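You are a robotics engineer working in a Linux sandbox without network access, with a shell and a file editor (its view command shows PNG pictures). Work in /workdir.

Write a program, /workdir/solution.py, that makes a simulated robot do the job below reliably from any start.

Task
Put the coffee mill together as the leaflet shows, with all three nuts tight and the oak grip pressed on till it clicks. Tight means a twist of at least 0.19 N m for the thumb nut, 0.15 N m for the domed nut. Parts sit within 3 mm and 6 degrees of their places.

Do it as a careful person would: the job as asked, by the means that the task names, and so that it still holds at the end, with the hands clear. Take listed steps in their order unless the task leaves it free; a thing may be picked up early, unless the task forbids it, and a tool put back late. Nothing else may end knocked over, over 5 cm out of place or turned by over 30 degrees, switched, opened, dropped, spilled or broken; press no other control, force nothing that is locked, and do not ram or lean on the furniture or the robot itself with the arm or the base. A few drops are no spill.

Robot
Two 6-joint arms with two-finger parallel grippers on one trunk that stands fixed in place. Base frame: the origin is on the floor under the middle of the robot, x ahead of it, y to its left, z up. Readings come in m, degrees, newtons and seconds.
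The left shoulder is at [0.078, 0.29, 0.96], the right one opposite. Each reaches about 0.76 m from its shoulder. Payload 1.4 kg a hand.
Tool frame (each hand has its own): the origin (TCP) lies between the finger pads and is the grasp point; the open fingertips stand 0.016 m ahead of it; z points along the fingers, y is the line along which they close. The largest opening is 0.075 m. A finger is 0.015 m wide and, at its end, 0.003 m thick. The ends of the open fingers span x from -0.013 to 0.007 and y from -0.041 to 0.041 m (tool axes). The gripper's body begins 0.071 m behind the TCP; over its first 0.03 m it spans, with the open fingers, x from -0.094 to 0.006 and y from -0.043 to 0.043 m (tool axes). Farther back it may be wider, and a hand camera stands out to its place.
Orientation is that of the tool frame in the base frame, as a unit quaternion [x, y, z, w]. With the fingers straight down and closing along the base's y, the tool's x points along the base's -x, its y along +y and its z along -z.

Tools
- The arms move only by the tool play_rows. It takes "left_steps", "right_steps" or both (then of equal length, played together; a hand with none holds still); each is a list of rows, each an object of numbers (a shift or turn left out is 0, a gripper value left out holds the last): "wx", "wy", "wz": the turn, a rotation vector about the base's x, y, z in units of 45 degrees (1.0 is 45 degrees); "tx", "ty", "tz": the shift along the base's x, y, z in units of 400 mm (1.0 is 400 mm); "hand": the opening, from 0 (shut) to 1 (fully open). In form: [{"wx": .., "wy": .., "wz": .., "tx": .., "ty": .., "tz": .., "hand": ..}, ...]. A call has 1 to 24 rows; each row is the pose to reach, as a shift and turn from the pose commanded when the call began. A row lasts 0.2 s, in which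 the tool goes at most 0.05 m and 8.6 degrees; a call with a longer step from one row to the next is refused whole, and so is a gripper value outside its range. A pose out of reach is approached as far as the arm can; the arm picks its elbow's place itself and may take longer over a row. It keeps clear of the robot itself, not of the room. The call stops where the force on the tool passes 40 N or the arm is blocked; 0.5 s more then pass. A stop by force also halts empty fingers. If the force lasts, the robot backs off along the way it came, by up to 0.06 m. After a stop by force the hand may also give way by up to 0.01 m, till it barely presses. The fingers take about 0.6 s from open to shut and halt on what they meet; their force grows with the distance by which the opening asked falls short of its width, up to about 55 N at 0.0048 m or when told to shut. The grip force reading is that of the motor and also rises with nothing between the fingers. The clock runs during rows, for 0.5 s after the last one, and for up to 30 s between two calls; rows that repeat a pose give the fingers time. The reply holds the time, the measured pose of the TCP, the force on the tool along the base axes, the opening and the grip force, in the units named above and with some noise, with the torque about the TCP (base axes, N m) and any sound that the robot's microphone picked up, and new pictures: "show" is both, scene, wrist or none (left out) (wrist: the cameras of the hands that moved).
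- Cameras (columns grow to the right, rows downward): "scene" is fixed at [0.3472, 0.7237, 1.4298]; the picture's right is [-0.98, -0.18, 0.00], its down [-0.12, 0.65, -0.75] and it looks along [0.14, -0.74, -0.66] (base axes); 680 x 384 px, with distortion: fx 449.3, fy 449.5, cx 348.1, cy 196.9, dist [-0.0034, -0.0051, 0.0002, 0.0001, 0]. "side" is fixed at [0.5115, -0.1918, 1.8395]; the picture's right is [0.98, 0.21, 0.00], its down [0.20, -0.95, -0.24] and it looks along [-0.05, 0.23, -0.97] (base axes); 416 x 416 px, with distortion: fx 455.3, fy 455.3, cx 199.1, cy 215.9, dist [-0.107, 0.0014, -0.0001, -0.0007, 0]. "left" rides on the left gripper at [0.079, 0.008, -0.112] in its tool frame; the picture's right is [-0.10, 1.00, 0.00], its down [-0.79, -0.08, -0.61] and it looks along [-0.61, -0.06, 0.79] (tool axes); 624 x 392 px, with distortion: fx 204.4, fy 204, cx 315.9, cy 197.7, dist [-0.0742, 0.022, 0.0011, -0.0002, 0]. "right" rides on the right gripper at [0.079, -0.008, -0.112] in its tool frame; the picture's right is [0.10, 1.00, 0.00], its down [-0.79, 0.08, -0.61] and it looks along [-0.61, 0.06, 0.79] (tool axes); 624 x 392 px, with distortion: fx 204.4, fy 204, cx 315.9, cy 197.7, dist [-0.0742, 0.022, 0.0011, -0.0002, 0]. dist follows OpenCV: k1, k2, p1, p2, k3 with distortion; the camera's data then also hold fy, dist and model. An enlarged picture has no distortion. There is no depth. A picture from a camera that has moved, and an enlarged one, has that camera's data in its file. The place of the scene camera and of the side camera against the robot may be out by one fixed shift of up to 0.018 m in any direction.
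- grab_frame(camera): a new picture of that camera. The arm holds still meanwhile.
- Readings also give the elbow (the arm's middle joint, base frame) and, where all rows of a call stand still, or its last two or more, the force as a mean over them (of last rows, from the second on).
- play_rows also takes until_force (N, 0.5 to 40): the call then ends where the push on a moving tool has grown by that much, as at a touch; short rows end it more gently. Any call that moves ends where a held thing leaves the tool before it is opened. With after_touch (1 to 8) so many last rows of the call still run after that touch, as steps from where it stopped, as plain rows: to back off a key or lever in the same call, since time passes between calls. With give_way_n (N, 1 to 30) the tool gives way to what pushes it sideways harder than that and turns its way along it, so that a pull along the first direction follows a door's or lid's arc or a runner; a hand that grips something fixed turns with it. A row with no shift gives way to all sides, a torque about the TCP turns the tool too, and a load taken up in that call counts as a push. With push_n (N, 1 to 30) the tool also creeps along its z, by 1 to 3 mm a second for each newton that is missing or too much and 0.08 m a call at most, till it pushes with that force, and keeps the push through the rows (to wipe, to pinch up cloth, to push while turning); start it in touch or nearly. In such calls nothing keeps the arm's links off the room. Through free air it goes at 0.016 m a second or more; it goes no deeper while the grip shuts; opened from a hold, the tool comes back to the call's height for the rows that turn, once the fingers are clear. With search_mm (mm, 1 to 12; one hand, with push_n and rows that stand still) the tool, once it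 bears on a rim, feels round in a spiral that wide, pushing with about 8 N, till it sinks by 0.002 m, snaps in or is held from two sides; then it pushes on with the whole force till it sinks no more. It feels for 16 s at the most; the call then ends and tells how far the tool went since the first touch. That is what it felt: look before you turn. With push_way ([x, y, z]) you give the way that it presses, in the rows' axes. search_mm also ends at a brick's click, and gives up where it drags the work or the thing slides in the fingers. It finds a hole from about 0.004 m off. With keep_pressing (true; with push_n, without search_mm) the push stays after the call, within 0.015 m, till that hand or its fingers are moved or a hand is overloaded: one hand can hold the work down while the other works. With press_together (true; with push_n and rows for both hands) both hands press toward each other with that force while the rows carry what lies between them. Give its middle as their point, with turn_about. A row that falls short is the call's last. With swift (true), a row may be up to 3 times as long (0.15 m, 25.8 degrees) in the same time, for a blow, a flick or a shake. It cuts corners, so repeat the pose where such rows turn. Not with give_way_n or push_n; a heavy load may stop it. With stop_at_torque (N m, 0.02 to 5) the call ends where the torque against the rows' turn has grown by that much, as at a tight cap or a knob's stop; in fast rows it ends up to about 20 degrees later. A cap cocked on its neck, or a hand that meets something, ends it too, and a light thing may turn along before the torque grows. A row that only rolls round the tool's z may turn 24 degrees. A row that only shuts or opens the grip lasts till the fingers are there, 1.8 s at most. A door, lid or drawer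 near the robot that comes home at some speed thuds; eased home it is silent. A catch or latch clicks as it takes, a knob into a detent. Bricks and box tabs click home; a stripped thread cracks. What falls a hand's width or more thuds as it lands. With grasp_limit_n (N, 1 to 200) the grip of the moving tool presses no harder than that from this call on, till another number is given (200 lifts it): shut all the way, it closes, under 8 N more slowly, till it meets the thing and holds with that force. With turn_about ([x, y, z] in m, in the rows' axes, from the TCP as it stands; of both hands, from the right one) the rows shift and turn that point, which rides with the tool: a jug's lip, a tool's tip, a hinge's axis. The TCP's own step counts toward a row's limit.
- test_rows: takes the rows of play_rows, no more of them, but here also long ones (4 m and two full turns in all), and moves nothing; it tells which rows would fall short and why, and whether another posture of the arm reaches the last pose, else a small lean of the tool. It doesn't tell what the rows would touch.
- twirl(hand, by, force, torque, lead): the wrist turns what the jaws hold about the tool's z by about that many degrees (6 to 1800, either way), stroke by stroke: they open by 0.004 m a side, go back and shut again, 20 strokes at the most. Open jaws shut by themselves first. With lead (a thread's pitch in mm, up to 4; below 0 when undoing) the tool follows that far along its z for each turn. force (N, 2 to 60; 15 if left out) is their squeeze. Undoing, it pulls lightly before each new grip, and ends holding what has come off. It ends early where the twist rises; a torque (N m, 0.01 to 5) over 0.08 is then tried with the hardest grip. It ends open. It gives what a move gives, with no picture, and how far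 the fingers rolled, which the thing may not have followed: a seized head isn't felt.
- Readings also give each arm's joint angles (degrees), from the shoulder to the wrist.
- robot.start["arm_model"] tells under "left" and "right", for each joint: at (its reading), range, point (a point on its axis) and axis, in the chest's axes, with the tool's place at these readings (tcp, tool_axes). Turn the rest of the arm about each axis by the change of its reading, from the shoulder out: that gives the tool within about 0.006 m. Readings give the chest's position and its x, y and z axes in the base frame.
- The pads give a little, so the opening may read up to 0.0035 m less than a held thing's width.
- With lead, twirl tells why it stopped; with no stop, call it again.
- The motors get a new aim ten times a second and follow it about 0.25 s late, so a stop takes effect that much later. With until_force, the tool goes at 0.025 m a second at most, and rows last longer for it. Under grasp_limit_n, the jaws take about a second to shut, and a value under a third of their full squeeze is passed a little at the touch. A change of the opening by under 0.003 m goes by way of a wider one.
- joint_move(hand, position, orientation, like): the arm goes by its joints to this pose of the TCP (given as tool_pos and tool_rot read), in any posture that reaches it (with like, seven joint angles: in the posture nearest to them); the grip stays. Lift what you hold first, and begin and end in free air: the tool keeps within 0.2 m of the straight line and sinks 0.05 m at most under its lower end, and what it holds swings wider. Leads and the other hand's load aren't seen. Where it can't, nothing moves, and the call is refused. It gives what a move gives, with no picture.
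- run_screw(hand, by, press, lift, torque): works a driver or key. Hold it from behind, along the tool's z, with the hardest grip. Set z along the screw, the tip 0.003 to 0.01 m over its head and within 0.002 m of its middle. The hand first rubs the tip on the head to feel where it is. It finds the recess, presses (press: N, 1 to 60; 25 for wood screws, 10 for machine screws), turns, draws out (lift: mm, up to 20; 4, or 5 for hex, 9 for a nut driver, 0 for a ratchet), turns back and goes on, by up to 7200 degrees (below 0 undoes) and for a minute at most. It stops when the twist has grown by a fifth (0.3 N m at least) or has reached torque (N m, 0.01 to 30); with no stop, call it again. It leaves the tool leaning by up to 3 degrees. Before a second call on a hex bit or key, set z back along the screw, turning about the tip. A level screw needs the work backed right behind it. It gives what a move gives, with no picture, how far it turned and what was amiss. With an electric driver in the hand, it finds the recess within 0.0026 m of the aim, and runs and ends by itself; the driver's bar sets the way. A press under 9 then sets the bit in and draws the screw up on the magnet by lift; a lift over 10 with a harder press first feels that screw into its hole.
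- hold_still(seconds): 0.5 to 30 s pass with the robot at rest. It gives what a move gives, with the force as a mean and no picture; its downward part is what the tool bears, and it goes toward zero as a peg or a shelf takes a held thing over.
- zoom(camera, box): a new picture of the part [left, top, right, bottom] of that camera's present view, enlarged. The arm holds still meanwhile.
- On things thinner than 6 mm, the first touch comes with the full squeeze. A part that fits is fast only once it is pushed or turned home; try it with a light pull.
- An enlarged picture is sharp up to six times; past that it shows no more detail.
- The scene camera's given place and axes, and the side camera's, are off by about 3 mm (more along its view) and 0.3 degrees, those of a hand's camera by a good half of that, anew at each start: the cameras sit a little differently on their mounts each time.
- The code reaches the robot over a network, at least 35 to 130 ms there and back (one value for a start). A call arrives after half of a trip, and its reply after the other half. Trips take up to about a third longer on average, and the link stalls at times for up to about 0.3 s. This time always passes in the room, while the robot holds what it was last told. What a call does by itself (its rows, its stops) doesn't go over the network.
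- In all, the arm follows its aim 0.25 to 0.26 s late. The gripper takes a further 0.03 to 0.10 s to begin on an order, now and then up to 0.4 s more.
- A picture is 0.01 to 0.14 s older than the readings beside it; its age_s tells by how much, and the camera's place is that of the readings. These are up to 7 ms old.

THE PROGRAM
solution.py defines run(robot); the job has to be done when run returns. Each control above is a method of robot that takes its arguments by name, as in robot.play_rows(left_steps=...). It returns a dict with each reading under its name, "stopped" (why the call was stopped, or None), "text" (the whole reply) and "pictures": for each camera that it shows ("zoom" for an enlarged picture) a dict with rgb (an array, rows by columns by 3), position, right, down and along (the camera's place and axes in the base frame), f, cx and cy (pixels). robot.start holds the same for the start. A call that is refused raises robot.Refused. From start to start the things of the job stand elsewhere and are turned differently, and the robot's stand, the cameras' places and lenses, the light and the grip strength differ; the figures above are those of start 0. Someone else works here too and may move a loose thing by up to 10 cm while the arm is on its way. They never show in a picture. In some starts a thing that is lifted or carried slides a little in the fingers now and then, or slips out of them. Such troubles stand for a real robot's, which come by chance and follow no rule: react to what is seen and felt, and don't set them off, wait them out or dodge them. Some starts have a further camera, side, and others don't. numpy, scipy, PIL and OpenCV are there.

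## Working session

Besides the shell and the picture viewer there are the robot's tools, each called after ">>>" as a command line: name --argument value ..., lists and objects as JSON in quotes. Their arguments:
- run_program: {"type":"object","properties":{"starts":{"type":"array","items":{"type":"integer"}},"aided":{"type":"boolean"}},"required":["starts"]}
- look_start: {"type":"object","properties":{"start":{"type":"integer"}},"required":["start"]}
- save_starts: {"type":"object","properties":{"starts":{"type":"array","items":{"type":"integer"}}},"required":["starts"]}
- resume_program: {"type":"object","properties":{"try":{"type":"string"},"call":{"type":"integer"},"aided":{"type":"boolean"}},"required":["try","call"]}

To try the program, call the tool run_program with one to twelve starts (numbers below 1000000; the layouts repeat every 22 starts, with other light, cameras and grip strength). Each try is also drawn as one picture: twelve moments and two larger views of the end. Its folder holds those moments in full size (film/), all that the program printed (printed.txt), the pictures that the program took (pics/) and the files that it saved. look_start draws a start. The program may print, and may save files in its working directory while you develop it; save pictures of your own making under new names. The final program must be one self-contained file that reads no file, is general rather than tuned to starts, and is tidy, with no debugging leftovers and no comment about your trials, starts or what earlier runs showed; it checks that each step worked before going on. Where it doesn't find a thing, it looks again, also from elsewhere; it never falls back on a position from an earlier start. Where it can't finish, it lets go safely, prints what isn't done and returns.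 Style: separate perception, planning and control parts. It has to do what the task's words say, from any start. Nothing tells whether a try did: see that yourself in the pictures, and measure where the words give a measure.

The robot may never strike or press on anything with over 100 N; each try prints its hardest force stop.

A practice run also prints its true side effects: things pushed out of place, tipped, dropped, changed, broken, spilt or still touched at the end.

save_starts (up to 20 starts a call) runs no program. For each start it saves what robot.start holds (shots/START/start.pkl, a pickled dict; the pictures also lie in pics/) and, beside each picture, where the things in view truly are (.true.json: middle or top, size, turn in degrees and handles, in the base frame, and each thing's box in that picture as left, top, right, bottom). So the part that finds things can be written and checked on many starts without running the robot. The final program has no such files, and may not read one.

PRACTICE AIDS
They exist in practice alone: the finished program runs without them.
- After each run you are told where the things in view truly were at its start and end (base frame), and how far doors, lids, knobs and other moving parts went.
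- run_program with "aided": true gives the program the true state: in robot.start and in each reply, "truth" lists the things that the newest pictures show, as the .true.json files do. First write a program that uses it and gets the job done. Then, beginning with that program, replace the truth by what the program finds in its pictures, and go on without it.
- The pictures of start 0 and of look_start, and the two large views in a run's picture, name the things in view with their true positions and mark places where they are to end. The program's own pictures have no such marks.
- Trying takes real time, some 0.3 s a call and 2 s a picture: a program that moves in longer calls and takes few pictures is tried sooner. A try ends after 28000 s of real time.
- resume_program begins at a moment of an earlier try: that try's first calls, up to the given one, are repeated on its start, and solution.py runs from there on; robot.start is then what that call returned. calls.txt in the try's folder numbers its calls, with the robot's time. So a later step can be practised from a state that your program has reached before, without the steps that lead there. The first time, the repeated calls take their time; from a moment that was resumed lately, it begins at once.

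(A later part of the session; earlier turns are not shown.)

```bash
cd /workdir; ls runs | tail -20; cat dev/lc.sh; for s in 154 158 162 163 168 170 173; do echo == $s; grep -n "TROUBLE" runs/041_start$s/log.txt | cut -c1-220 | head -30; done
```

```text
038_start56
038_start57
038_start59
038_start62
038_start64
038_start65
039_start49
040_start49
041_start154
041_start158
041_start159
041_start161
041_start162
041_start163
041_start164
041_start165
041_start168
041_start170
041_start171
041_start173
#!/bin/bash
# lc.sh run from to: compact log of a drop case
awk -v a=$2 -v b=${3:-99999} '$1+0>=a && $1+0<=b' /workdir/runs/$1*/log.txt | grep "SEARCH\|TRUE\|TROUBLE\|SHIFT\|MOVE\|grip:\|DROP\|RESULT\|STOP\|SLIP${4:+\|$4}" | sed "s/'size': [^]]*], //; s/, 'foot_top.*//; s/array//g; s/  */ /g; s/\[ /[/g; s/ \]/]/g; s/SEARCH \[[^]]*\] \[[^]]*\]/SEARCH/; s/short.*open/open/; s/ is not where it was/ lost/; s/'centre': //; s/[(){}']//g; s/TRUE [a-z ]*/TRUE /" | cut -c1-125
== 154
497:667 TROUBLE the spring is not where it was 
663:823 TROUBLE the domed nut is not where it was 
820:1030 TROUBLE the oak grip is not in its place 
867:1068 TROUBLE the oak grip is not in its place 
973:1174 TROUBLE the crank is not to be seen on the spindle 
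980:1177 TROUBLE the crank is not to be seen on the spindle 
987:1180 TROUBLE the crank is not to be seen on the spindle 
994:1183 TROUBLE the crank is not to be seen on the spindle 
1001:1186 TROUBLE the crank is not to be seen on the spindle 
1008:1189 TROUBLE the crank is not to be seen on the spindle 
== 158
155:240 TROUBLE the thumb nut is not where it was 
178:273 TROUBLE the thumb nut is not where it was 
367:462 TROUBLE the thumb nut is not where it was 
510:672 TROUBLE the thumb nut is not where it was 
536:706 TROUBLE the thumb nut is not where it was 
560:736 TROUBLE the thumb nut is not where it was 
715:936 TROUBLE the spring is not in its place 
795:1004 TROUBLE the crank is not where it was 
799:1005 TROUBLE the right arm was stopped: stopped in row 2 (right hand): the held thing left the tool; the commanded pose is now the measured one 
869:1091 TROUBLE the domed nut is not where it was 
958:1238 TROUBLE the domed nut is not where it was 
1041:1439 TROUBLE the domed nut is nowhere to be seen 
1083:1539 TROUBLE the domed nut is nowhere to be seen 
1125:1639 TROUBLE the domed nut is nowhere to be seen 
1167:1739 TROUBLE the domed nut is nowhere to be seen 
1209:1839 TROUBLE the domed nut is nowhere to be seen 
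1251:1939 TROUBLE the domed nut is nowhere to be seen 
== 162
293:374 TROUBLE the bridge is not seen in the fingers 
598:762 TROUBLE the collar is not where it was 
883:1091 TROUBLE the oak grip is not in its place 
898:1099 TROUBLE the oak grip has moved 
939:1136 TROUBLE the crank is not to be seen on the spindle 
948:1142 TROUBLE the oak grip is not where it was 
1018:1219 TROUBLE the oak grip is not where it was 
1099:1325 TROUBLE the oak grip is not in its place 
1114:1334 TROUBLE the oak grip is not where it was 
1193:1537 TROUBLE the oak grip is out of reach 
== 163
11:89 TROUBLE the drawer is not where it was 
858:1082 TROUBLE no arm can turn the domed nut 
860:1082 TROUBLE no arm can turn the domed nut 
862:1082 TROUBLE no arm can turn the domed nut 
864:1082 TROUBLE no arm can turn the domed nut 
866:1082 TROUBLE no arm can turn the domed nut 
868:1082 TROUBLE no arm can turn the domed nut 
870:1082 TROUBLE no arm can turn the domed nut 
872:1082 TROUBLE no arm can turn the domed nut 
== 168
159:256 TROUBLE the ring burr does not go in 
232:330 TROUBLE the ring burr does not go in 
244:340 TROUBLE the ring burr has moved 
712:890 TROUBLE the spring is not where it was 
1148:1405 TROUBLE the domed nut does not get tight 
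== 170
113:213 TROUBLE the ring burr is not where it was 
888:1117 TROUBLE the oak grip is not in its place 
945:1169 TROUBLE the oak grip is not where it was 
967:1205 TROUBLE the box is not where it was 
975:1208 TROUBLE the left arm was stopped: out of reach 
984:1211 TROUBLE the left arm was stopped: out of reach 
993:1214 TROUBLE the left arm was stopped: out of reach 
1002:1217 TROUBLE the left arm was stopped: out of reach 
1011:1220 TROUBLE the left arm was stopped: out of reach 
== 173
805:1012 TROUBLE the oak grip is not in its place 
813:1016 TROUBLE the crank is not to be seen on the spindle 
820:1019 TROUBLE the crank is not to be seen on the spindle 
827:1022 TROUBLE the crank is not to be seen on the spindle 
834:1025 TROUBLE the crank is not to be seen on the spindle 
841:1028 TROUBLE the crank is not to be seen on the spindle 
884:1064 TROUBLE the crank is not to be seen on the spindle 
893:1070 TROUBLE the oak grip is not where it was 
```

```bash
cd /workdir; cat src/j_job.py
```

```text
from i_skills import *


# ======================================================================================
# Control: looking over the table
# ======================================================================================

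class Surveyor:
    """Takes the hand cameras over the table to calibrate them and to find the parts."""

    STATIONS = np.array([(-10, 4, 88, 80, 0, 0), (-15, 30, 62, 82, -8, 60), (5, 38, 52, 82, 10, 95), (15, 28, 56, 76, 0, 0),
                         (28, 34, 60, 84, 0, -90), (45, 22, 72, 54, 5, 10), (50, 32, 62, 84, -5, 0), (62, 28, 62, 82, 12, -65),
                         (52, 4, 88, 82, -10, -30), (25, 0, 97, 70, 15, 40)])
    ELSEWHERE = np.array([-8, 4, -9, -5, 0, 15])
    HALVES = ([32, 50, 312, 226], [312, 50, 592, 226])

    def __init__(self, arms):
        self.arms, self.shots = arms, []

    def pictures(self, arm):
        return [arm.look()] + [arm.zoom(half) for half in self.HALVES]

    def survey(self):
        """A first scene. Each further call adds pictures from elsewhere."""
        stations = self.STATIONS + self.ELSEWHERE * bool(self.shots)
        for arm in self.arms:
            arm.play([arm.station(PARK)], Arm.WIDEST)
        for arm in self.arms:
            for station in stations:
                arm.play([arm.station(station)])
                self.shots.append((arm.calibration, arm.q, self.pictures(arm)))
            arm.play([arm.station(PARK)])
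        keep_survey(self.shots)
        adjustment = Adjustment(self.shots)
        views = [view for _, _, group in self.shots for view in group]
        things = Finder(views, BENCH, 5, np.ones(FLOOR.shape)).find_all([BOX, DRAWER, HOPPER, BRIDGE, CRANK, WHEEL, COLLAR, NUT, NUT])
        for thing in things:
            thing.pose = thing.kind.settled(thing.pose)
        adjustment.level(things)
        things = Finder(views, BENCH, 1.5, table_top(adjustment.views, things)).find_all(KIT)
        compare(things)
        if not any(thing.kind is BOX for thing in things):
            raise Trouble("the box is not to be seen")
        self.shots = []
        return Scene(things, table_top(adjustment.views, things), strange_heights(adjustment.places[adjustment.sure], things))

    def outlooks(self, worker, way):
        """Arms and joints at which the hand is clear above the mill, those with the best view of a way first."""
        points = np.array([[*place[:2], TABLE + 0.01] + 0.02 * k * heading(2.4 * k)
                           for k in range(6) for place in np.linspace(way[0], way[-1], 4)])
        options = []
        for arm, station in product(self.arms, [*self.STATIONS, *self.STATIONS + self.ELSEWHERE]):
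            q = lifted(arm, arm.station(station), TABLE + 0.26, hand_skin(75))[-1]
            view = View(arm.lens["rgb"], arm.lens["f"], (arm.lens["cx"], arm.lens["cy"]), arm.calibration.camera(q),
                        gripper(arm.calibration.tool(q), Arm.WIDEST))
            sharp = view.inside(view.project(points), 50).mean()
            options.append(((1 + sharp) * view.sees(points, worker.scene.things).mean() / norm(view.pose.p - points.mean(0)), arm, q))
        return [(arm, q) for _, arm, q in sorted(options, key=lambda option: -option[0])]

    def search(self, worker, kinds, known, way, rounds=3):
        """Look for parts along a way, then from ever more outlooks over ever more of the table."""
        scene, outlooks, views, found = worker.scene, self.outlooks(worker, way), [], []
        low, high = np.min(way, axis=0)[:2], np.max(way, axis=0)[:2]
        for first, last, reach in ((0, 4, 0.15), (4, 9, 0.3), (9, 24, 1))[:rounds]:
            for arm, q in sorted(outlooks[first:last], key=lambda outlook: (outlook[0].side, outlook[1][0])):
                worker.park(worker.idle(arm))
                worker.travel(arm, q, Arm.WIDEST, least=0.24)
                views += self.pictures(arm)
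            grid = Grid(np.clip(low - reach, BENCH.low, BENCH.high - 0.2), np.clip(high + reach, BENCH.low + 0.2, BENCH.high), BENCH.cell)
            seeker = Seeker(views, grid, scene)
            found = max(seeker.find_all(kinds, known), found, key=lambda things: sum(map(seeker.trust, things)))
            log('SEARCH', [kind.name for kind in kinds], np.array(way)[:, :2].ravel(), last, [(t.kind.name, t.centre, round(float(t.merit), 2), round(t.pose.tilt / DEG)) for t in found])
            keep_views(views, kinds, known, grid)
            if sum(seeker.trust(thing) > (0.47 if thing.shape.radius > 0.04 else 0.58) for thing in found) == len(kinds):
                break
        return found


# ======================================================================================
# The job
# ======================================================================================

class Job:
    """The steps of the leaflet. Each can be begun anew after a trouble, from what is then known."""

    ATTEMPTS = 16

    def __init__(self, robot):
        self.arms = [Arm(robot, side) for side in SIDES]
        self.surveyor = Surveyor(self.arms)
        self.scene = self.worker = self.planner = None
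        self.steps = [("find the parts", self.survey), ("make room for the work", self.make_room),
                      *((f"fit the {seat.kind.name}", partial(self.assemble, seat)) for seat in SEATS),
                      ("take the hands clear", self.withdraw)]

    def survey(self):
        self.scene = self.surveyor.survey()
        self.worker = Worker(self.arms, self.scene)
        self.planner = self.worker.planner

    def search(self, kinds, way, rounds=3):
        self.scene.adopt(self.surveyor.search(self.worker, kinds, self.scene.things, way, rounds))

    def shift(self, thing, reserved=0, depth=2):
        """Bring a part to a handier place, or else something that hinders that. Returns whether anything was moved."""
        planner, relief = self.planner, self.planner.relief(thing)
        fixed = [other for other in planner.fixed() if other is not thing]
        bare = Relief(self.scene, fixed)

        def perform(move):
            if move.arm:
                self.worker.shift(move)
            return bool(move.arm)

        def make_way(move):
            cells = planner.trace(move) if move.arm and depth else np.zeros_like(planner.reserved)
            return any(self.shift(other, cells | reserved, depth - 1) for other in planner.in_the_way(cells) if other not in (thing, *fixed))

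        return (perform(planner.shifting(thing, relief, reserved)) or make_way(cheapest(planner.takings(thing, bare)))
                or perform(planner.raking(thing, relief)) or make_way(planner.raking(thing, bare)))

    def clear(self, cells):
        for _ in range(20):
            things = [thing for thing in self.planner.in_the_way(cells) if thing not in self.planner.fixed()
                      and (thing.kind is not DRAWER or thing in self.planner.in_the_way(cells & Planner.TAKEN))]
            if not things:
                return
            if not any(self.shift(thing, cells) for thing in things):
                break
        raise Trouble("the box's way cannot be cleared")

    def gather(self):
        """Fetch, as far as that can be done now, the parts that will be out of reach when their turn comes."""
        for thing in self.scene.loose():
            for _ in range(6 * (thing not in self.planner.fixed())):
                if cheapest(self.planner.takings(thing, self.planner.later(thing, False))).cost < 3.5 or not self.shift(thing):
                    break

    def make_room(self):
        """Slide the box to where both arms can work on it."""
        planner, box = self.planner, self.scene.box
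        plan = planner.work_place()
        if plan.cost == NEVER:
            raise Trouble("there is no place where the arms can work on the box")
        log('work place', plan.cost, plan.arm and plan.arm.side, plan.end.p, plan.end.yaw / DEG, 'from', box.pose.p, box.pose.yaw / DEG)
        planner.site, planner.reserved = plan.end, planner.swept(plan.end)
        self.clear(planner.reserved | (planner.trace(plan) if plan.arm else 0))
        self.gather()
        behind = [box.pose.p + [0.08, 0, 0]]
        if plan.arm:
            self.worker.drag(planner.dragging(plan.end, self.scene.loose()))
            if planner.workable(box.pose) == NEVER:
                raise Trouble("the box has not come to its place")
        planner.site, planner.reserved = None, planner.swept(box.pose)
        doubtful = self.scene.missing() + [thing.kind for thing in self.scene.loose() if thing.shape.radius < 0.04 and thing.merit < 0.7]
        if doubtful:
            self.search(doubtful, behind, 1)

    def fit(self, seat):
        """Bring a part into its seat."""
        scene, worker = self.scene, self.worker
        for _ in range(12):
            if seat in scene.seated:
                return
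            if not scene.loose(seat.kind):
                self.search([seat.kind], [scene.box.pose.p])
            if not scene.loose(seat.kind):
                raise Trouble(f"the {seat.kind.name} is nowhere to be seen")
            for thing, pose in product(scene.loose(seat.kind), scene.vacancies(seat.kind)):
                if min(norm(pose.step_to(like) * [1, 1, 0.4, 0.02, 0.02, 0.02]) for like in thing.kind.alike(thing.pose)) < 3 * MM:
                    scene.seated[seat] = thing
                    return
            move, seats = self.planner.next_move(seat)
            if not move.arm:
                if not any(self.shift(thing) for thing in scene.loose(seat.kind)):
                    break
            elif not seats:
                worker.shift(move)
            else:
                log('MOVE', seat.kind.name, move.cost, move.arm.side, move.start.p, 'lean', np.arccos(-(move.end @ move.grasp.tool).R[2, 2]) / DEG)
                worker.take(move)
                worker.slide_drawer(move) if seat.kind is DRAWER else worker.insert(move, seat)
        raise Lost(min(scene.loose(seat.kind), key=lambda thing: thing.merit), how="is out of reach")

    def assemble(self, seat):
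        scene, worker = self.scene, self.worker
        if seat.kind in (DRAWER, SPACER) and seat not in scene.seated:
            self.gather()
        if seat.kind is DRAWER and seat not in scene.seated:
            self.clear(self.planner.reserved & Planner.LANE)
        if seat.kind is GRIP and seat not in scene.seated:
            worker.set_crank(4 * DEG)
        self.fit(seat)
        arm = min(self.arms, key=lambda arm: norm(arm.tool.p - scene.seated[seat].centre))
        if seat.kind is DRAWER:
            worker.push_drawer(scene.seated[seat])
            self.planner.reserved[:] = 0
        elif seat.kind is COLLAR:
            worker.watch_square(arm)
        elif seat.kind is GRIP:
            worker.set_crank(0.9 * DEG)
        elif seat.twist:
            checkpoint(self)
            worker.screw(scene.seated[seat], seat)

    def withdraw(self):
        for arm in sorted(self.arms, key=lambda arm: -arm.tool.p[2]):
            self.worker.park(arm)

    def recover(self, trouble):
        """Empty the hands, and find again what was lost."""
        scene, worker = self.scene, self.worker
        lost = trouble.thing if isinstance(trouble, Lost) else None
        if lost and lost is not scene.box:
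            scene.forget(lost)
        for arm in self.arms:
            worker.free_hand(arm)
        if lost is scene.box:
            for box in self.surveyor.search(worker, [BOX], scene.loose(RACK), trouble.way, 2):
                scene.move_mill(BOX.settled(box.pose))
        elif lost:
            self.search([lost.kind], trouble.way)

    def persist(self, step):
        """Try a step till it works. Returns the last trouble if it never does."""
        trouble = None
        for _ in range(self.ATTEMPTS):
            try:
                if trouble and self.scene:
                    self.recover(trouble)
                return step()
            except FAULTS as error:
                trouble = error
                log('TROUBLE', error, '' if isinstance(error, Trouble) else __import__('traceback').format_exc())
                checkpoint(self)
        return trouble

    def give_up(self):
        """Leave nothing in the hands, and the hands clear as far as they can get."""
        for arm in self.arms if self.worker else ():
            for action in (self.worker.free_hand, self.worker.lower, self.worker.park):
                with suppress(*FAULTS):
                    action(arm)

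    def run(self):
        while self.steps:
            trouble = self.persist(self.steps[0][1])
            if trouble:
                self.give_up()
                print(f"Stopped, as {trouble}. Not done: {', '.join(name for name, _ in self.steps)}.")
                return
            del self.steps[0]
            checkpoint(self)
        print("The mill is put together.")


def run(robot):
    Job(robot).run()
```

```bash
cd /workdir; cat src/i_skills.py | head -420
```

```text
from h_arm import *


# ======================================================================================
# Control: skills
# ======================================================================================

def surround(bodies, margin):
    corners = np.concatenate([body.pose(body.shape.corners[::3]) for body in bodies])
    return np.concatenate([corners + way for way in margin * np.r_[np.eye(3), -np.eye(3)]])


class Worker:
    """What the arms can do with the things of a scene. One arm works while the other is parked."""

    SURE, FAINT = 0.4, 0.26
    PECKS = np.array([(0, 0), (0, 0), (1, 0), (-0.5, 0.9), (-0.5, -0.9), (0, 0), (0, 0)]) * MM
    DRAWER_RISES, REAR = np.array([1.2, 2.2, 0.4, 3]) * MM, (0, 0.116, 0)
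    SQUARE_TURNS = np.array([0, 0, 14, -14, 28, -28, 44]) * DEG

    def __init__(self, arms, scene):
        self.arms, self.scene, self.planner = arms, scene, Planner(scene, arms)

    # ---- Looking ----

    def idle(self, arm):
        return self.arms[1 - self.arms.index(arm)]

    def sight(self, arm, bodies, cov, margin, view=None):
        view = view or arm.look(surround(bodies, margin))
        fit = Fit(bodies, cov, [CHEST, *self.scene.without(*bodies)]).locate(view)
        trace(view, fit, bodies[0].kind.name)
        return fit

    def side_view(self, arm, thing):
        """A picture of a thing at the mill from the idle arm, put in place by the mill; or None."""
        other, box = self.idle(arm), self.scene.box
        goal = self.planner.lookout(other, arm)
        if np.abs(other.q - goal).max() > 8 * DEG:
            self.travel(other, goal, Arm.WIDEST)
        lid = box.pose([(x, y, LID * MM) for x in (-0.07, 0.07) for y in (-0.07, 0.07)])
        view = other.look(np.r_[surround([thing], 0.03), lid])
        view.riders += gripper(arm.tool, arm.opening)
        fit = self.sight(other, [part for part in self.scene.mill if part is not thing], spread(4, 0.3), 0, view)
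        view.move_to(box.pose @ fit.pose.inv() @ view.pose)
        return view if fit.quality > self.SURE else None

    def sight_twice(self, arm, thing, cov):
        """Fit a thing at the mill to the pictures of both arms: one alone tells its depth poorly."""
        near = arm.look(surround([thing], 0.008))
        fit = self.sight(arm, [thing], cov, 0, near)
        side = self.side_view(arm, thing)
        if side is None or fit.quality < self.SURE:
            return fit
        ray = unit(fit.pose(thing.shape.centre) - near.pose.p)
        doubt = spread(0.5, 1.5) + block_diag(np.outer(ray, ray) * (3 * MM) ** 2, np.zeros((3, 3)))
        both = Fit([Body(thing.shape, fit.pose)], doubt, fit.others).slide(side).refine([near, side], 3, 3)
        trace(side, both, 'both')
        return both if both.quality > self.SURE else fit

    def watch(self, arm, thing, slack):
        """Look at a thing at rest, which lies within about the slack (mm) of its supposed place, unless it is hidden."""
        if thing is self.scene.box:
            return self.watch_mill(arm, slack)

        def located(guess):
            sway = min(4, 3 * MM / thing.shape.radius / DEG) if thing.kind.upset(guess.pose) else 0.4
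            return Fit([guess], spread([doubt, doubt, slack / 2], [sway, sway, doubt]), [CHEST, *self.scene.without(thing)]).locate(view)

        for doubt in (slack, slack + 6):
            view = arm.look(surround([thing], 3 * doubt * MM))
            if view.sees(thing.pose(thing.shape.skin), self.scene.without(thing)).mean() < 0.25:
                return
            fit, _ = max(((located(guess), guess.merit) for guess in (thing, *thing.rivals)), key=lambda pair: pair[0].quality + pair[1])
            trace(view, fit, thing.kind.name)
            colour = off_colour(fit.pose(thing.shape.skin), COLOURS[thing.kind], [view], [*fit.bodies, *fit.others])
            log('  colour', colour)
            if fit.quality > self.SURE + 0.1 * (doubt == slack) and colour < 6:
                thing.pose, thing.rivals = fit.pose, ()
                return
            arm.wait()
        if self.scene.doubts(thing) < 2:
            raise Lost(thing)

    def watch_mill(self, arm, slack, points=np.zeros((0, 3))):
        """Look at the mill, in a picture that also shows the points. Returns that view."""
        for doubt in (slack, 8, 25):
            view = arm.look(np.r_[surround(self.scene.mill, doubt * MM), points])
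            fit = self.sight(arm, [part for part in self.scene.mill if part.kind not in (CRANK, GRIP)],
                             spread(doubt, [0.4 + doubt / 12] * 2 + [doubt / 2]), 0, view)
            if fit.quality > self.SURE + 0.1:
                self.scene.move_mill(fit.pose)
                return view
            arm.wait()
        raise Lost(self.scene.box)

    def watch_load(self, arm, at_mill=False):
        """See how the load sits in the fingers; it may have slid. Returns whether it was seen."""
        thing, fits = arm.load, []
        for shift, turn in (([1.5, 1, 1.5], [1.5, 3, 1.5]), ([5, 1, 5], [3, 12, 3])):
            cov = spread(shift, turn, arm.tool.R, thing.pose.p - arm.tool.p)
            fits.append(self.sight_twice(arm, thing, cov) if at_mill else self.sight(arm, [thing], cov, 0.005 + 2 * shift[0] * MM))
            if fits[0].quality > 0.55:
                break
        fit = fits[-1] if fits[-1].quality > fits[0].quality + 0.05 else fits[0]
        if fit.quality > self.SURE:
            thing.pose, arm.hold = fit.pose, arm.tool.inv() @ fit.pose
        return fit.quality > self.SURE

    def check_load(self, arm, at_mill=False):
        if not self.watch_load(arm, at_mill):
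            raise Trouble(f"the {arm.load.kind.name} is not seen in the fingers")

    # ---- Travelling ----

    def travel(self, arm, goal, opening=None, least=None):
        load = arm.load and arm.hold(arm.load.shape.skin)
        least = least or (0.03 if arm.load else 0.06)
        for _ in range(3):
            path = route(arm, goal, max(opening or 0, arm.opening), self.planner.relief(arm.load), load, least)
            stop = arm.play(path, opening)
            status(arm, 'travel')
            if stop != Arm.SHORT:
                break
        if stop:
            raise Trouble(f"the {arm.side} arm was stopped: {stop}")

    def park(self, arm):
        goal = arm.station(PARK)
        if norm(arm.tool.p - arm.calibration.tool(goal).p) > 0.03:
            self.travel(arm, goal)

    def reach(self, arm, tool, opening=None):
        goal = arm.calibration.joints(tool)
        if goal is None:
            raise Trouble(f"the {arm.side} arm does not reach")
        self.park(self.idle(arm))
        try:
            self.travel(arm, goal, opening)
        except Trouble as trouble:
            if not isinstance(trouble, Lost):
                self.planner.shun(arm, tool, 0.11)
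            raise

    # ---- Taking and leaving ----

    def close_on(self, move):
        """Put the fingers round a thing and shut them."""
        arm, thing, grasp = move.arm, move.thing, move.grasp
        thing.pose = move.start
        back = standoff(thing, thing.pose @ grasp.tool)
        self.reach(arm, (thing.pose @ grasp.tool).moved(back), grasp.width + SPARE)
        self.watch(arm, thing, 4)
        if norm(move.start.step_to(thing.pose) * [1, 1, 1, 0.03, 0.03, 0.05]) > 0.01:
            raise Trouble(f"the {thing.kind.name} has moved")
        tool = thing.pose @ grasp.tool
        arm.line(tool.moved(back), tool.moved(unit(back) * max(norm(back) - 0.016, 0.012)), pace=0.015)
        self.watch(arm, thing, 1.5)
        arm.settle(thing.pose @ grasp.tool, 1.7 * MM, 0.008)
        log('  off', (arm.tool.inv() @ thing.pose @ grasp.tool).p / MM)
        hold = arm.tool.inv() @ thing.pose
        arm.grip(0, thing.kind.squeeze)
        status(arm, 'grip')
        if abs(arm.opening + 1.5 * MM - grasp.width) > max(4 * MM, 0.25 * grasp.width * grasp.rough):
            self.planner.shun(arm, arm.tool)
            self.let_go(arm, thing, grasp.width + SPARE)
            raise Lost(thing)
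        arm.load, arm.hold, arm.origin, arm.width = thing, hold, thing.pose, arm.opening

    def take(self, move):
        arm, thing = move.arm, move.thing
        self.close_on(move)
        arm.line(*[arm.wanted.moved(shift) for shift in self.planner.lift_off(thing)], pace=0.01)
        status(arm, 'lift')
        self.check_load(arm)

    def let_go(self, arm, thing, opening, back=None):
        arm.load = None
        arm.grip(opening)
        arm.lose_aim()
        arm.line(arm.tool.moved(standoff(thing, arm.tool) if back is None else back), pace=0.015)

    def leave(self, move):
        """Put the load down on the table."""
        arm, thing = move.arm, move.thing
        self.reach(arm, move.end.moved(0.023 * UP) @ arm.hold.inv())
        self.watch_load(arm)
        arm.line(move.end.moved(0.004 * UP) @ arm.hold.inv(), pace=0.01)
        arm.line(move.end.moved(-0.004 * UP) @ arm.hold.inv(), pace=0.003, touching=True)
        status(arm, 'down')
        self.let_go(arm, thing, move.grasp.width + SPARE)
        thing.pose = self.scene.on_table(thing)
        self.watch(arm, thing, 2)
        thing.pose = self.scene.on_table(thing)

    def rake(self, move):
        """Press the shut fingertips on a thing and draw it over the table."""
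        arm, thing, shift = move.arm, move.thing, move.end.p - move.start.p

        def at(up):
            return (thing.pose @ move.grasp.tool).moved(up * UP)

        self.planner.shun(arm, at(0))
        self.reach(arm, at(0.025), 0)
        self.watch(arm, thing, 4)
        arm.line(at(0.01), pace=0.01)
        self.watch(arm, thing, 1.5)
        arm.settle(at(0.004), 1.5 * MM, 0.005)
        arm.line(at(-0.014), pace=0.004, touching=True)
        status(arm, 'pressed')
        arm.line(at(-0.014).moved(shift), pace=0.005, touching=True)
        status(arm, 'raked')
        thing.pose = thing.pose.moved((arm.tool.p - at(0).p) * [1, 1, 0])
        arm.lose_aim()
        arm.line(arm.tool.moved(0.03 * UP), pace=0.01)
        self.watch(arm, thing, 5)
        thing.pose = self.scene.on_table(thing)

    def shift(self, move):
        """Bring a thing to another place on the table."""
        log('SHIFT', move.thing.kind.name, move.cost, move.arm.side, 'rake' * int(move.grasp.width == 0), move.start.p, move.end.p,
            'lean', np.arccos(-(move.start @ move.grasp.tool).R[2, 2] * 0.99999) / DEG, 'tilt', move.end.tilt / DEG)
        if move.grasp.width == 0:
            self.rake(move)
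        else:
            self.take(move)
            self.leave(move)

    def free_hand(self, arm):
        """Put what the arm holds, if anything, on a free place of the table."""
        if arm.load:
            move = self.planner.setting_down(arm)
            if not move.arm:
                raise Trouble(f"there is no room to put the {arm.load.kind.name} down")
            self.leave(move)

    def lower(self, arm):
        """Let go of what the arm holds, if anything, on whatever lies beneath it."""
        if arm.load:
            heights, skin = self.planner.relief(arm.load).heights, arm.load.pose(arm.load.shape.skin)
            arm.line(arm.tool.moved(-UP * max((skin[:, 2] - heights[FLOOR.index(skin)]).min(), 0)), pace=0.01, touching=True)
            self.let_go(arm, arm.load, arm.opening + SPARE)

    def drag(self, move):
        """Slide the box over the table."""
        arm, box = move.arm, move.thing
        if not arm:
            raise Trouble("no hand can take hold of the box")
        self.close_on(move)
        start, step = box.pose, box.pose.step_to(move.end)
        try:
            arm.line(*[start.nudged(step * share).moved(0.002 * UP) @ arm.hold.inv() for share in np.linspace(0.1, 1, 10)],
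                     pace=0.012, touching=True)
            arm.line(arm.wanted.nudged(box.pose.step_to(move.end) * [1, 1, 0, 0, 0, 1]), pace=0.006, touching=True)
            status(arm, 'dragged')
        finally:
            self.let_go(arm, box, move.grasp.width + SPARE)
            self.scene.move_mill(BOX.settled(box.pose))
        self.watch_mill(arm, 3)
        log('  box off goal', box.pose.step_to(move.end) / np.repeat([MM, DEG], 3))

    # ---- Fitting ----

    def align(self, arm, place, within, point=(0, 0, 0)):
        """Bring the load to a pose in the box's frame, minding most a point of it."""
        thing, box, mark = arm.load, self.scene.box, Pose(point)
        for _ in range(8):
            miss = (thing.pose @ mark).step_to(box.pose @ place @ mark)
            log('  miss', miss / np.repeat([MM, DEG], 3))
            if norm(miss[3:]) > 1.6 * DEG or norm(miss[:3]) > 4 * MM:
                arm.line(box.pose @ place @ arm.hold.inv(), pace=0.005)
            elif norm(miss[:2]) > within:
                arm.nudge(thing.pose(point), miss[:3], miss[5])
            else:
                return

    def sink(self, arm, depth, pace):
        arm.line(arm.wanted.moved(-self.scene.box.pose.R[:, 2] * depth), pace=pace, touching=True)

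    def height(self, thing):
        return self.scene.box.pose.local(thing.pose.p)[2]

    def thread(self, arm, place, gate, seat):
        """Pass the load's foot through an opening; where it meets the rim, look again and try beside, or turned."""
        thing, box, aligned = arm.load, self.scene.box, place.R
        for attempt, (offset, turn) in enumerate(zip(self.PECKS, self.SQUARE_TURNS)):
            if gate == SQUARE * MM:
                offset, place.R = 0, rot_z(turn) @ aligned
            above = Pose([*place.p[:2] + offset, gate + 0.003], place.R)
            arm.line(box.pose @ above @ arm.hold.inv(), pace=0.006)
            self.watch_mill(arm, 1)
            if thing.kind is GRIP:
                place.p[:2] = self.watch_pin(arm)[:2]
                above.p[:2] = place.p[:2] + offset
            if attempt:
                self.check_load(arm, at_mill=True)
            self.align(arm, above, seat.play)
            self.sink(arm, self.height(thing) - max(gate - 0.008, seat.rest - 0.003), 0.002)
            short = self.height(thing) - gate
            status(arm, f'gate {short / MM:.1f} at {(box.pose.local(thing.pose.p) - place.p)[:2] / MM}')
            if short < -min(4 * MM, 0.55 * (gate - seat.rest)):
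                return
            arm.line(arm.tool.moved(0.004 * UP), pace=0.004)
        self.planner.shun(arm, box.pose @ place @ arm.hold.inv())
        arm.line(arm.tool.moved((seat.over + 0.014 - self.height(thing)) * UP), pace=0.006)
        raise Trouble(f"the {thing.kind.name} does not go in")

    def insert(self, move, seat):
        """Thread the load through its gates and leave it where it comes to rest."""
        arm, thing, box = move.arm, move.thing, self.scene.box
        place = box.pose.inv() @ move.end
        over = Pose([*place.p[:2], seat.over + 0.014], place.R)
        self.reach(arm, box.pose @ over @ arm.hold.inv())
        self.watch_mill(arm, 3)
        self.check_load(arm, at_mill=True)
        slid, through = move.grasp.tool.step_to(arm.hold.inv()), Pose([*place.p[:2], max(seat.gates[-1] - 0.006, seat.rest + 0.002)], place.R)
        if norm(slid[:3]) > 6 * MM or norm(slid[3:]) > 8 * DEG:
            log('SLID', slid / np.repeat([MM, DEG], 3))
            if rate(arm, box.pose @ through @ arm.hold.inv(), move.grasp.width + 8 * MM, self.planner.relief(thing)) == NEVER:
                raise Trouble(f"the {thing.kind.name} has slid in the fingers")
        arm.line(box.pose @ over.moved(-0.006 * UP) @ arm.hold.inv(), pace=0.004)
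        if seat.over > seat.gates[0]:
            self.align(arm, over.moved(-0.006 * UP), 1.5 * MM)
        for gate in seat.gates:
            self.thread(arm, place, gate, seat)
        self.sink(arm, box.pose.local((arm.wanted @ arm.hold).p)[2] - seat.rest + 0.003, 0.005)
        status(arm, f'home {(self.height(thing) - seat.rest) / MM:.1f}')
        if thing.kind is GRIP:
            self.press(arm)
        self.let_go(arm, thing, move.grasp.width + 8 * MM)
        self.confirm(arm, thing, seat, place)

    def confirm(self, arm, thing, seat, place):
        """Check that a part has come to rest in its seat."""
        box, rest = self.scene.box, seat.rest
        if thing.kind is GRIP:
            place.p[:2], rest = box.pose.local(self.crank_at(self.watch_crank(arm))([PIN * MM, 0, 0]))[:2], place.p[2]
        thing.pose = box.pose @ Pose([*place.p[:2], rest], place.R)
        miss = self.inspect(arm, thing, place)
        loose = 4 * MM if thing.kind is GRIP else 1.5 * MM if seat.twist else 0
        if norm(miss[:2]) > 3 * MM + loose or not -4 * MM < miss[2] < rest - place.p[2] + 4 * MM:
            raise Trouble(f"the {thing.kind.name} is not in its place")
        self.scene.seated[seat] = thing

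    def watch_square(self, arm):
        """See how the spindle's square stands."""
        spindle = self.scene.first(SPINDLE)
        top = Body(SPINDLE_TOP, spindle.pose)
        self.watch_mill(arm, 1)
        views = [view for view in (arm.look(surround([top], 0.008)), self.side_view(arm, top)) if view]
        turns = np.arange(0, 90, 7.5) * DEG
        fits = [[Fit([Body(SPINDLE_TOP, spindle.pose @ upright((0, 0, 0), turn))], spread(0.7, [0.5, 0.5, 0.5]),
                     self.scene.without(spindle)).locate(view) for view in views] for turn in turns]
        merits = np.array([np.mean([fit.quality for fit in pair]) for pair in fits])
        log('SQUARE', np.array([[fit.quality for fit in pair] for pair in fits]).T, (self.scene.box.pose.inv() @ spindle.pose).yaw / DEG)
        for view, fit in zip(views, fits[merits.argmax()]): trace(view, fit, 'square')
        if merits.max() > merits[0] + 0.04:
            spindle.pose = spindle.pose @ upright((0, 0, 0), turns[merits.argmax()])

    def press(self, arm):
        """Press the load down till it is heard to click, or yields no more."""
        for _ in range(8):
            self.sink(arm, 0.003, 0.002)
            status(arm, f'press {self.height(arm.load) / MM:.1f}')
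            if any(sound in arm.reply["text"] for sound in ("snap", "click")):
                return self.sink(arm, 0.003, 0.002)

    def inspect(self, arm, thing, place):
        """Measure how far a part lies from its place in the box's frame."""
        box, before = self.scene.box, self.scene.box.pose.inv() @ thing.pose
        self.watch_mill(arm, 2)
        thing.pose = box.pose @ before
        fits = []
        for shift in ([0.7, 0.7, 2], [2, 2, 10]):
            fits.append(self.sight_twice(arm, thing, spread(shift, [1, 5 if thing.kind is CRANK else 1, 3], thing.pose.R)))
            if fits[-1].quality > self.SURE:
                break
        fit = fits[-1] if fits[-1].quality > self.SURE else fits[0]
        if fit.quality < self.FAINT:
            raise Lost(thing)
        thing.pose = fit.pose
        miss = place.step_to(box.pose.inv() @ thing.pose)
        log('  SEATED', thing.kind.name, miss / np.repeat([MM, DEG], 3))
        return miss

    def advance(self, arm, place, depths):
        """Carry the drawer on from a pose in the box's frame, step by step till it lags. Returns how far it got."""
        box, drawer = self.scene.box, arm.load
        for depth in depths:
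            arm.line(box.pose @ place.moved([0, depth, 0]) @ arm.hold.inv(), pace=0.005)
            gone = box.pose.local(drawer.pose.p)[1] - place.p[1]
            status(arm, f'advance {depth / MM:.0f} rear {box.pose.local(drawer.pose(self.REAR)) / MM} front {box.pose.local(drawer.pose.p)[::2] / MM}')
            if gone < depth - 0.005:
                break
        return gone

    def slide_drawer(self, move):
        """Feel for the ledge of the box with the drawer's rear end, and slide it most of the way in just clear of that."""
        arm, drawer, box = move.arm, move.thing, self.scene.box
        out = Planner.DRAWER_OUT
        over = Pose(out.p + 0.005 * UP, rot_x(-0.7 * DEG))
        self.reach(arm, box.pose @ over.moved([0, -0.004, 0.025]) @ arm.hold.inv())
        self.check_load(arm)
        self.watch_mill(arm, 3)
        for rise in self.DRAWER_RISES:
            arm.line(box.pose @ over @ arm.hold.inv(), pace=0.007)
            self.watch_mill(arm, 1)
            self.align(arm, over, 1.2 * MM, self.REAR)
            self.sink(arm, box.pose.local(drawer.pose(self.REAR))[2] - (LEDGE - 2.5) * MM, 0.003)
            status(arm, f'ledge {box.pose.local(drawer.pose(self.REAR)) / MM}')
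            ledge = np.clip(box.pose.local(drawer.pose(self.REAR))[2], (LEDGE - 1) * MM, (LEDGE + 1.5) * MM)
            gone = self.advance(arm, Pose([*out.p[:2], ledge + rise]), np.array([0, 5, 11, 18, 28, 42, 60, 83]) * MM)
            if gone > 0.035:
                break
            self.check_load(arm)
        else:
            self.planner.shun(arm, box.pose @ Planner.DRAWER_IN @ arm.hold.inv())
            arm.line(box.pose @ over @ arm.hold.inv(), box.pose @ over.moved([0, -0.004, 0.01]) @ arm.hold.inv(), pace=0.007)
            raise Trouble("the drawer does not enter the box")
        self.watch_mill(arm, 2)
```

```bash
cd /workdir; cat src/i_skills.py | tail -n +421
```

```text
        self.let_go(arm, drawer, move.grasp.width + 8 * MM, -0.05 * arm.tool.R[:, 2])
        drawer.pose = box.pose @ Pose([0, box.pose.local(drawer.pose.p)[1], out.p[2]])
        self.scene.seated[SEATS[0]] = drawer

    def push_drawer(self, drawer):
        """Push the drawer home by its knob, each time a little harder."""
        box, home = self.scene.box, SEATS[0].pose
        for beyond in (0.014, 0.02, 0.026, 0.032):
            clear = home.p[1] - box.pose.local(drawer.pose.p)[1] + 0.012
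            move = self.planner.pushing(box.pose, self.planner.relief(drawer), clear)
            arm = move.arm
            if not arm:
                raise Trouble("no arm can push the drawer home")

            def at(out, up=0.0):
                return box.pose @ home.moved([0, -out, up]) @ move.grasp.tool

            self.reach(arm, at(clear, 0.05), 0)
            self.watch_mill(arm, 2)
            arm.line(at(clear), pace=0.012)
            arm.line(at(-beyond), pace=0.005, touching=True)
            status(arm, 'pushed')
            drawer.pose = box.pose @ home
            arm.line(at(0.012), at(0.012, 0.05), pace=0.015)
            self.watch_mill(arm, 3)
            fit = self.sight(arm, [drawer], spread([0.7, 5, 0.7], 0.3, box.pose.R), 0.01)
            log('  DRAWER', home.step_to(box.pose.inv() @ fit.pose)[:3] / MM)
            if fit.quality > self.FAINT:
                drawer.pose = fit.pose
                if box.pose.local(drawer.pose.p)[1] > home.p[1] - 1.6 * MM:
                    return
        raise Trouble("the drawer is not home")

    # ---- Screwing ----

    def wind(self, arm, nut, azimuths):
        """Turn a nut through the azimuths with a light grip. Returns whether it met a twist."""
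        foot = nut.pose.p
        arm.line(turning(foot, azimuths[0]), pace=0.01)
        arm.grip(0, 15)
        way = [turning(foot - 0.6 * MM * UP * k / len(azimuths), azimuth) for k, azimuth in enumerate(azimuths)]
        stop = arm.line(*way[1:], pace=0.08, swift=True, touching=True, stop_at_torque=0.12)
        status(arm, f'wound {self.height(nut) / MM:.1f} twist {arm.twist}')
        return bool(stop) or arm.twist > 0.15

    def wind_back(self, arm, foot, azimuths, to=None):
        """Open the fingers round a nut with its foot there, and turn them to one of the azimuths, as a rule the first."""
        arm.grip(0.036)
        ends = wrap(np.array([azimuth_of(arm.tool), azimuths[0] if to is None else to]) - azimuths.mean()) + azimuths.mean()
        arm.lose_aim()
        if arm.line(*[turning(foot, a) for a in np.linspace(*ends, 10)], pace=0.13, swift=True):
            raise Trouble(f"the {arm.side} hand does not get round the nut")

    def tighten(self, arm, nut, azimuths, twist):
        """Turn on in small steps with the hardest grip. Returns whether the twist was reached."""
        arm.line(turning(nut.pose.p, azimuths[0]), pace=0.01)
        arm.grip(0)
        turned, strained, firm = 0.0, 0.0, 0
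        while turned < azimuths[0] - azimuths[-1] and strained < 25 * DEG and firm < 2:
            step = (1.5 if arm.twist > 0.18 else 3) * DEG
            turned, strained = turned + step, strained + step * (arm.twist > 0.23)
            arm.line(turning(nut.pose.p, azimuths[0] - turned), touching=True, rest=3)
            log('  twist', arm.twist, 'lag', arm.tool.step_to(arm.wanted)[5] / DEG, 'turned', turned / DEG)
            firm = firm + 1 if arm.twist > twist else 0
            if turned > 40 * DEG and arm.twist < 0.1:
                return False
        return firm > 1 or strained >= 25 * DEG

    def watch_nut(self, arm, nut):
        """See the mill, and how far down its thread the nut has got."""
        view = self.watch_mill(arm, 1.5)
        nut.pose = self.sight(arm, [nut], spread([0.1, 0.1, 1], 0.1, self.scene.box.pose.R), 0, view).pose

    def crank_at(self, turn, droop=0.0):
        return self.scene.box.pose @ Pose([0, 0, SHOULDER * MM], rot_z(turn) @ rot_y(droop))

    def watch_crank(self, arm):
        """See the mill, and which way its crank points. Returns the crank's turn in the box's frame."""
        crank, box = self.scene.first(CRANK), self.scene.box
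        view = self.watch_mill(arm, 2, np.array([self.crank_at(a)([0.1, 0, 0.03]) for a in range(6)]))
        others = [thing for thing in self.scene.without(crank) if thing.kind is not GRIP]
        fits = [Fit([Body(crank.shape, self.crank_at(turn, droop))], spread(0.7, [0.5, 0.5, 3]), others).refine([view], 6, 3)
                for turn, droop in np.array([*product(range(0, 360, 4), (0, 8))]) * DEG]
        fit = max(fits, key=lambda fit: fit.quality * min(fit.shown, 60))
        trace(view, fit, 'crank')
        if fit.quality < self.SURE:
            raise Trouble("the crank is not to be seen on the spindle")
        turn = (box.pose.inv() @ fit.pose).yaw
        change = self.crank_at(turn) @ crank.pose.inv()
        for thing in self.scene.mill:
            if thing.kind in (CRANK, GRIP):
                thing.pose = change @ thing.pose
        return turn

    def watch_pin(self, arm):
        """See where the tip of the crank's pin, or the grip on it, is in the box's frame."""
        end, box = self.scene.seated.get(SEATS[-1]) or self.scene.first(CRANK), self.scene.box
        if end.kind is CRANK:
            end.pose = self.crank_at((box.pose.inv() @ end.pose).yaw)
        fit = self.sight_twice(arm, end, spread(0.7, [0.5, 0.5, 2]) if end.kind is CRANK else spread([3, 3, 1], 0.5))
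        if fit.quality > self.SURE:
            end.pose = fit.pose
        log('  pin', box.pose.local(end.pose([PIN * MM * (end.kind is CRANK), 0, 0.034])) / MM)
        return box.pose.local(end.pose([PIN * MM, 0, 0.034] if end.kind is CRANK else end.shape.centre))

    def hover(self, nut):
        """Bring a hand over a nut. Returns the arm, and the azimuths through which it can turn there."""
        arm, azimuths = self.planner.stroke(nut.pose.moved(0.002 * UP), self.planner.relief(nut))
        if len(azimuths) < 7:
            raise Trouble(f"no arm can turn the {nut.kind.name}")
        log('HOVER', arm.side, azimuths[[0, -1]] / DEG)
        self.reach(arm, self.planner.over_nut(arm, nut, azimuths), 0.036)
        self.watch_mill(arm, 3)
        return arm, azimuths

    def descend(self, arm, nut):
        arm.line(turning(nut.pose.p, azimuth_of(arm.tool)), pace=0.01)

    def rise(self, arm, nut, azimuths):
        over = self.planner.over_nut(arm, nut, azimuths)
        self.wind_back(arm, nut.pose.p, azimuths, azimuth_of(over))
        arm.line(over, pace=0.015)

    def screw(self, nut, seat):
        """Run a nut down and tighten it. For the domed nut, the other hand keeps the crank from turning."""
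        arm, azimuths = self.hover(nut)
        holder = self.idle(arm)
        self.descend(arm, nut)
        if nut.kind is DOME:
            azimuths = self.brace(holder, arm, azimuths)
        self.wind_back(arm, nut.pose.p, azimuths)
        for _ in range(500 // len(azimuths)):
            self.watch_nut(arm, nut)
            stiff = self.wind(arm, nut, azimuths)
            self.wind_back(arm, nut.pose.p, azimuths)
            if stiff:
                self.watch_nut(arm, nut)
                if self.height(nut) < seat.pose.p[2] + 3.5 * MM:
                    tight = self.tighten(arm, nut, azimuths, seat.twist)
                    self.wind_back(arm, nut.pose.p, azimuths)
                    if tight:
                        break
        else:
            raise Trouble(f"the {nut.kind.name} does not get tight")
        self.watch_nut(arm, nut)
        log('  TIGHT', self.height(nut) / MM)
        if nut.kind is DOME:
            holder.lose_aim()
            holder.line(holder.tool.moved(-0.06 * holder.tool.R[:, 2]), pace=0.015)
            self.park(holder)
        self.rise(arm, nut, azimuths)
        if nut.kind is DOME:
            self.watch_crank(arm)

    def brace(self, arm, turner, azimuths):
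        """Put an arm's shut fingers in the crank's way. Returns the azimuths left to the turning hand."""
        self.watch_crank(turner)
        move, left = self.planner.bracing(arm, turner, azimuths)
        if not move.arm:
            raise Trouble("no hand can hold the crank")
        log('BRACE', move.cost, move.end.p, move.end.R[:, 2], move.end.R[:, 0], left[[0, -1]] / DEG)
        place = self.scene.box.pose.inv() @ move.end
        self.planner.shun(arm, move.end)
        self.wind_back(turner, self.scene.first(DOME).pose.p, azimuths, left[len(left) // 2])
        mill = self.scene.box.pose
        self.travel(arm, arm.calibration.joints(move.end.moved(-0.06 * move.end.R[:, 2])), 0)
        self.watch_mill(arm, 3)
        arm.settle(self.scene.box.pose @ place, 2 * MM, 0.012)
        status(arm, 'braced')
        self.scene.move_mill(mill)
        return left

    def set_crank(self, within):
        """Turn the tight domed nut, and the crank with it, till the crank points along the bridge to within an angle."""
        nut, end = self.scene.first(DOME), self.scene.seated.get(SEATS[-1]) or self.scene.first(CRANK)
        if abs(np.arctan2(*self.scene.box.pose.local(end.centre)[1::-1])) < within:
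            return
        arm, azimuths = self.hover(nut)
        for attempt in range(8):
            turn = self.watch_crank(arm)
            if abs(turn) < 20 * DEG and end.kind is GRIP:
                turn = np.arctan2(*self.watch_pin(arm)[1::-1])
            log('  crank at', turn / DEG)
            if abs(turn) < within + attempt * 0.15 * DEG:
                return
            turn = min(turn % (2 * np.pi), azimuths[0] - azimuths[-1]) if abs(turn) > 20 * DEG else turn
            first = azimuths.mean() + turn / 2
            self.park(self.idle(arm))
            self.descend(arm, nut)
            self.wind_back(arm, nut.pose.p, azimuths, first)
            arm.grip(0, 15)
            arm.line(*[turning(nut.pose.p, first - a) for a in np.linspace(0, turn, 10)[1:]], pace=0.03, touching=True)
            self.rise(arm, nut, azimuths)
        raise Trouble("the crank does not stay along the bridge")
```

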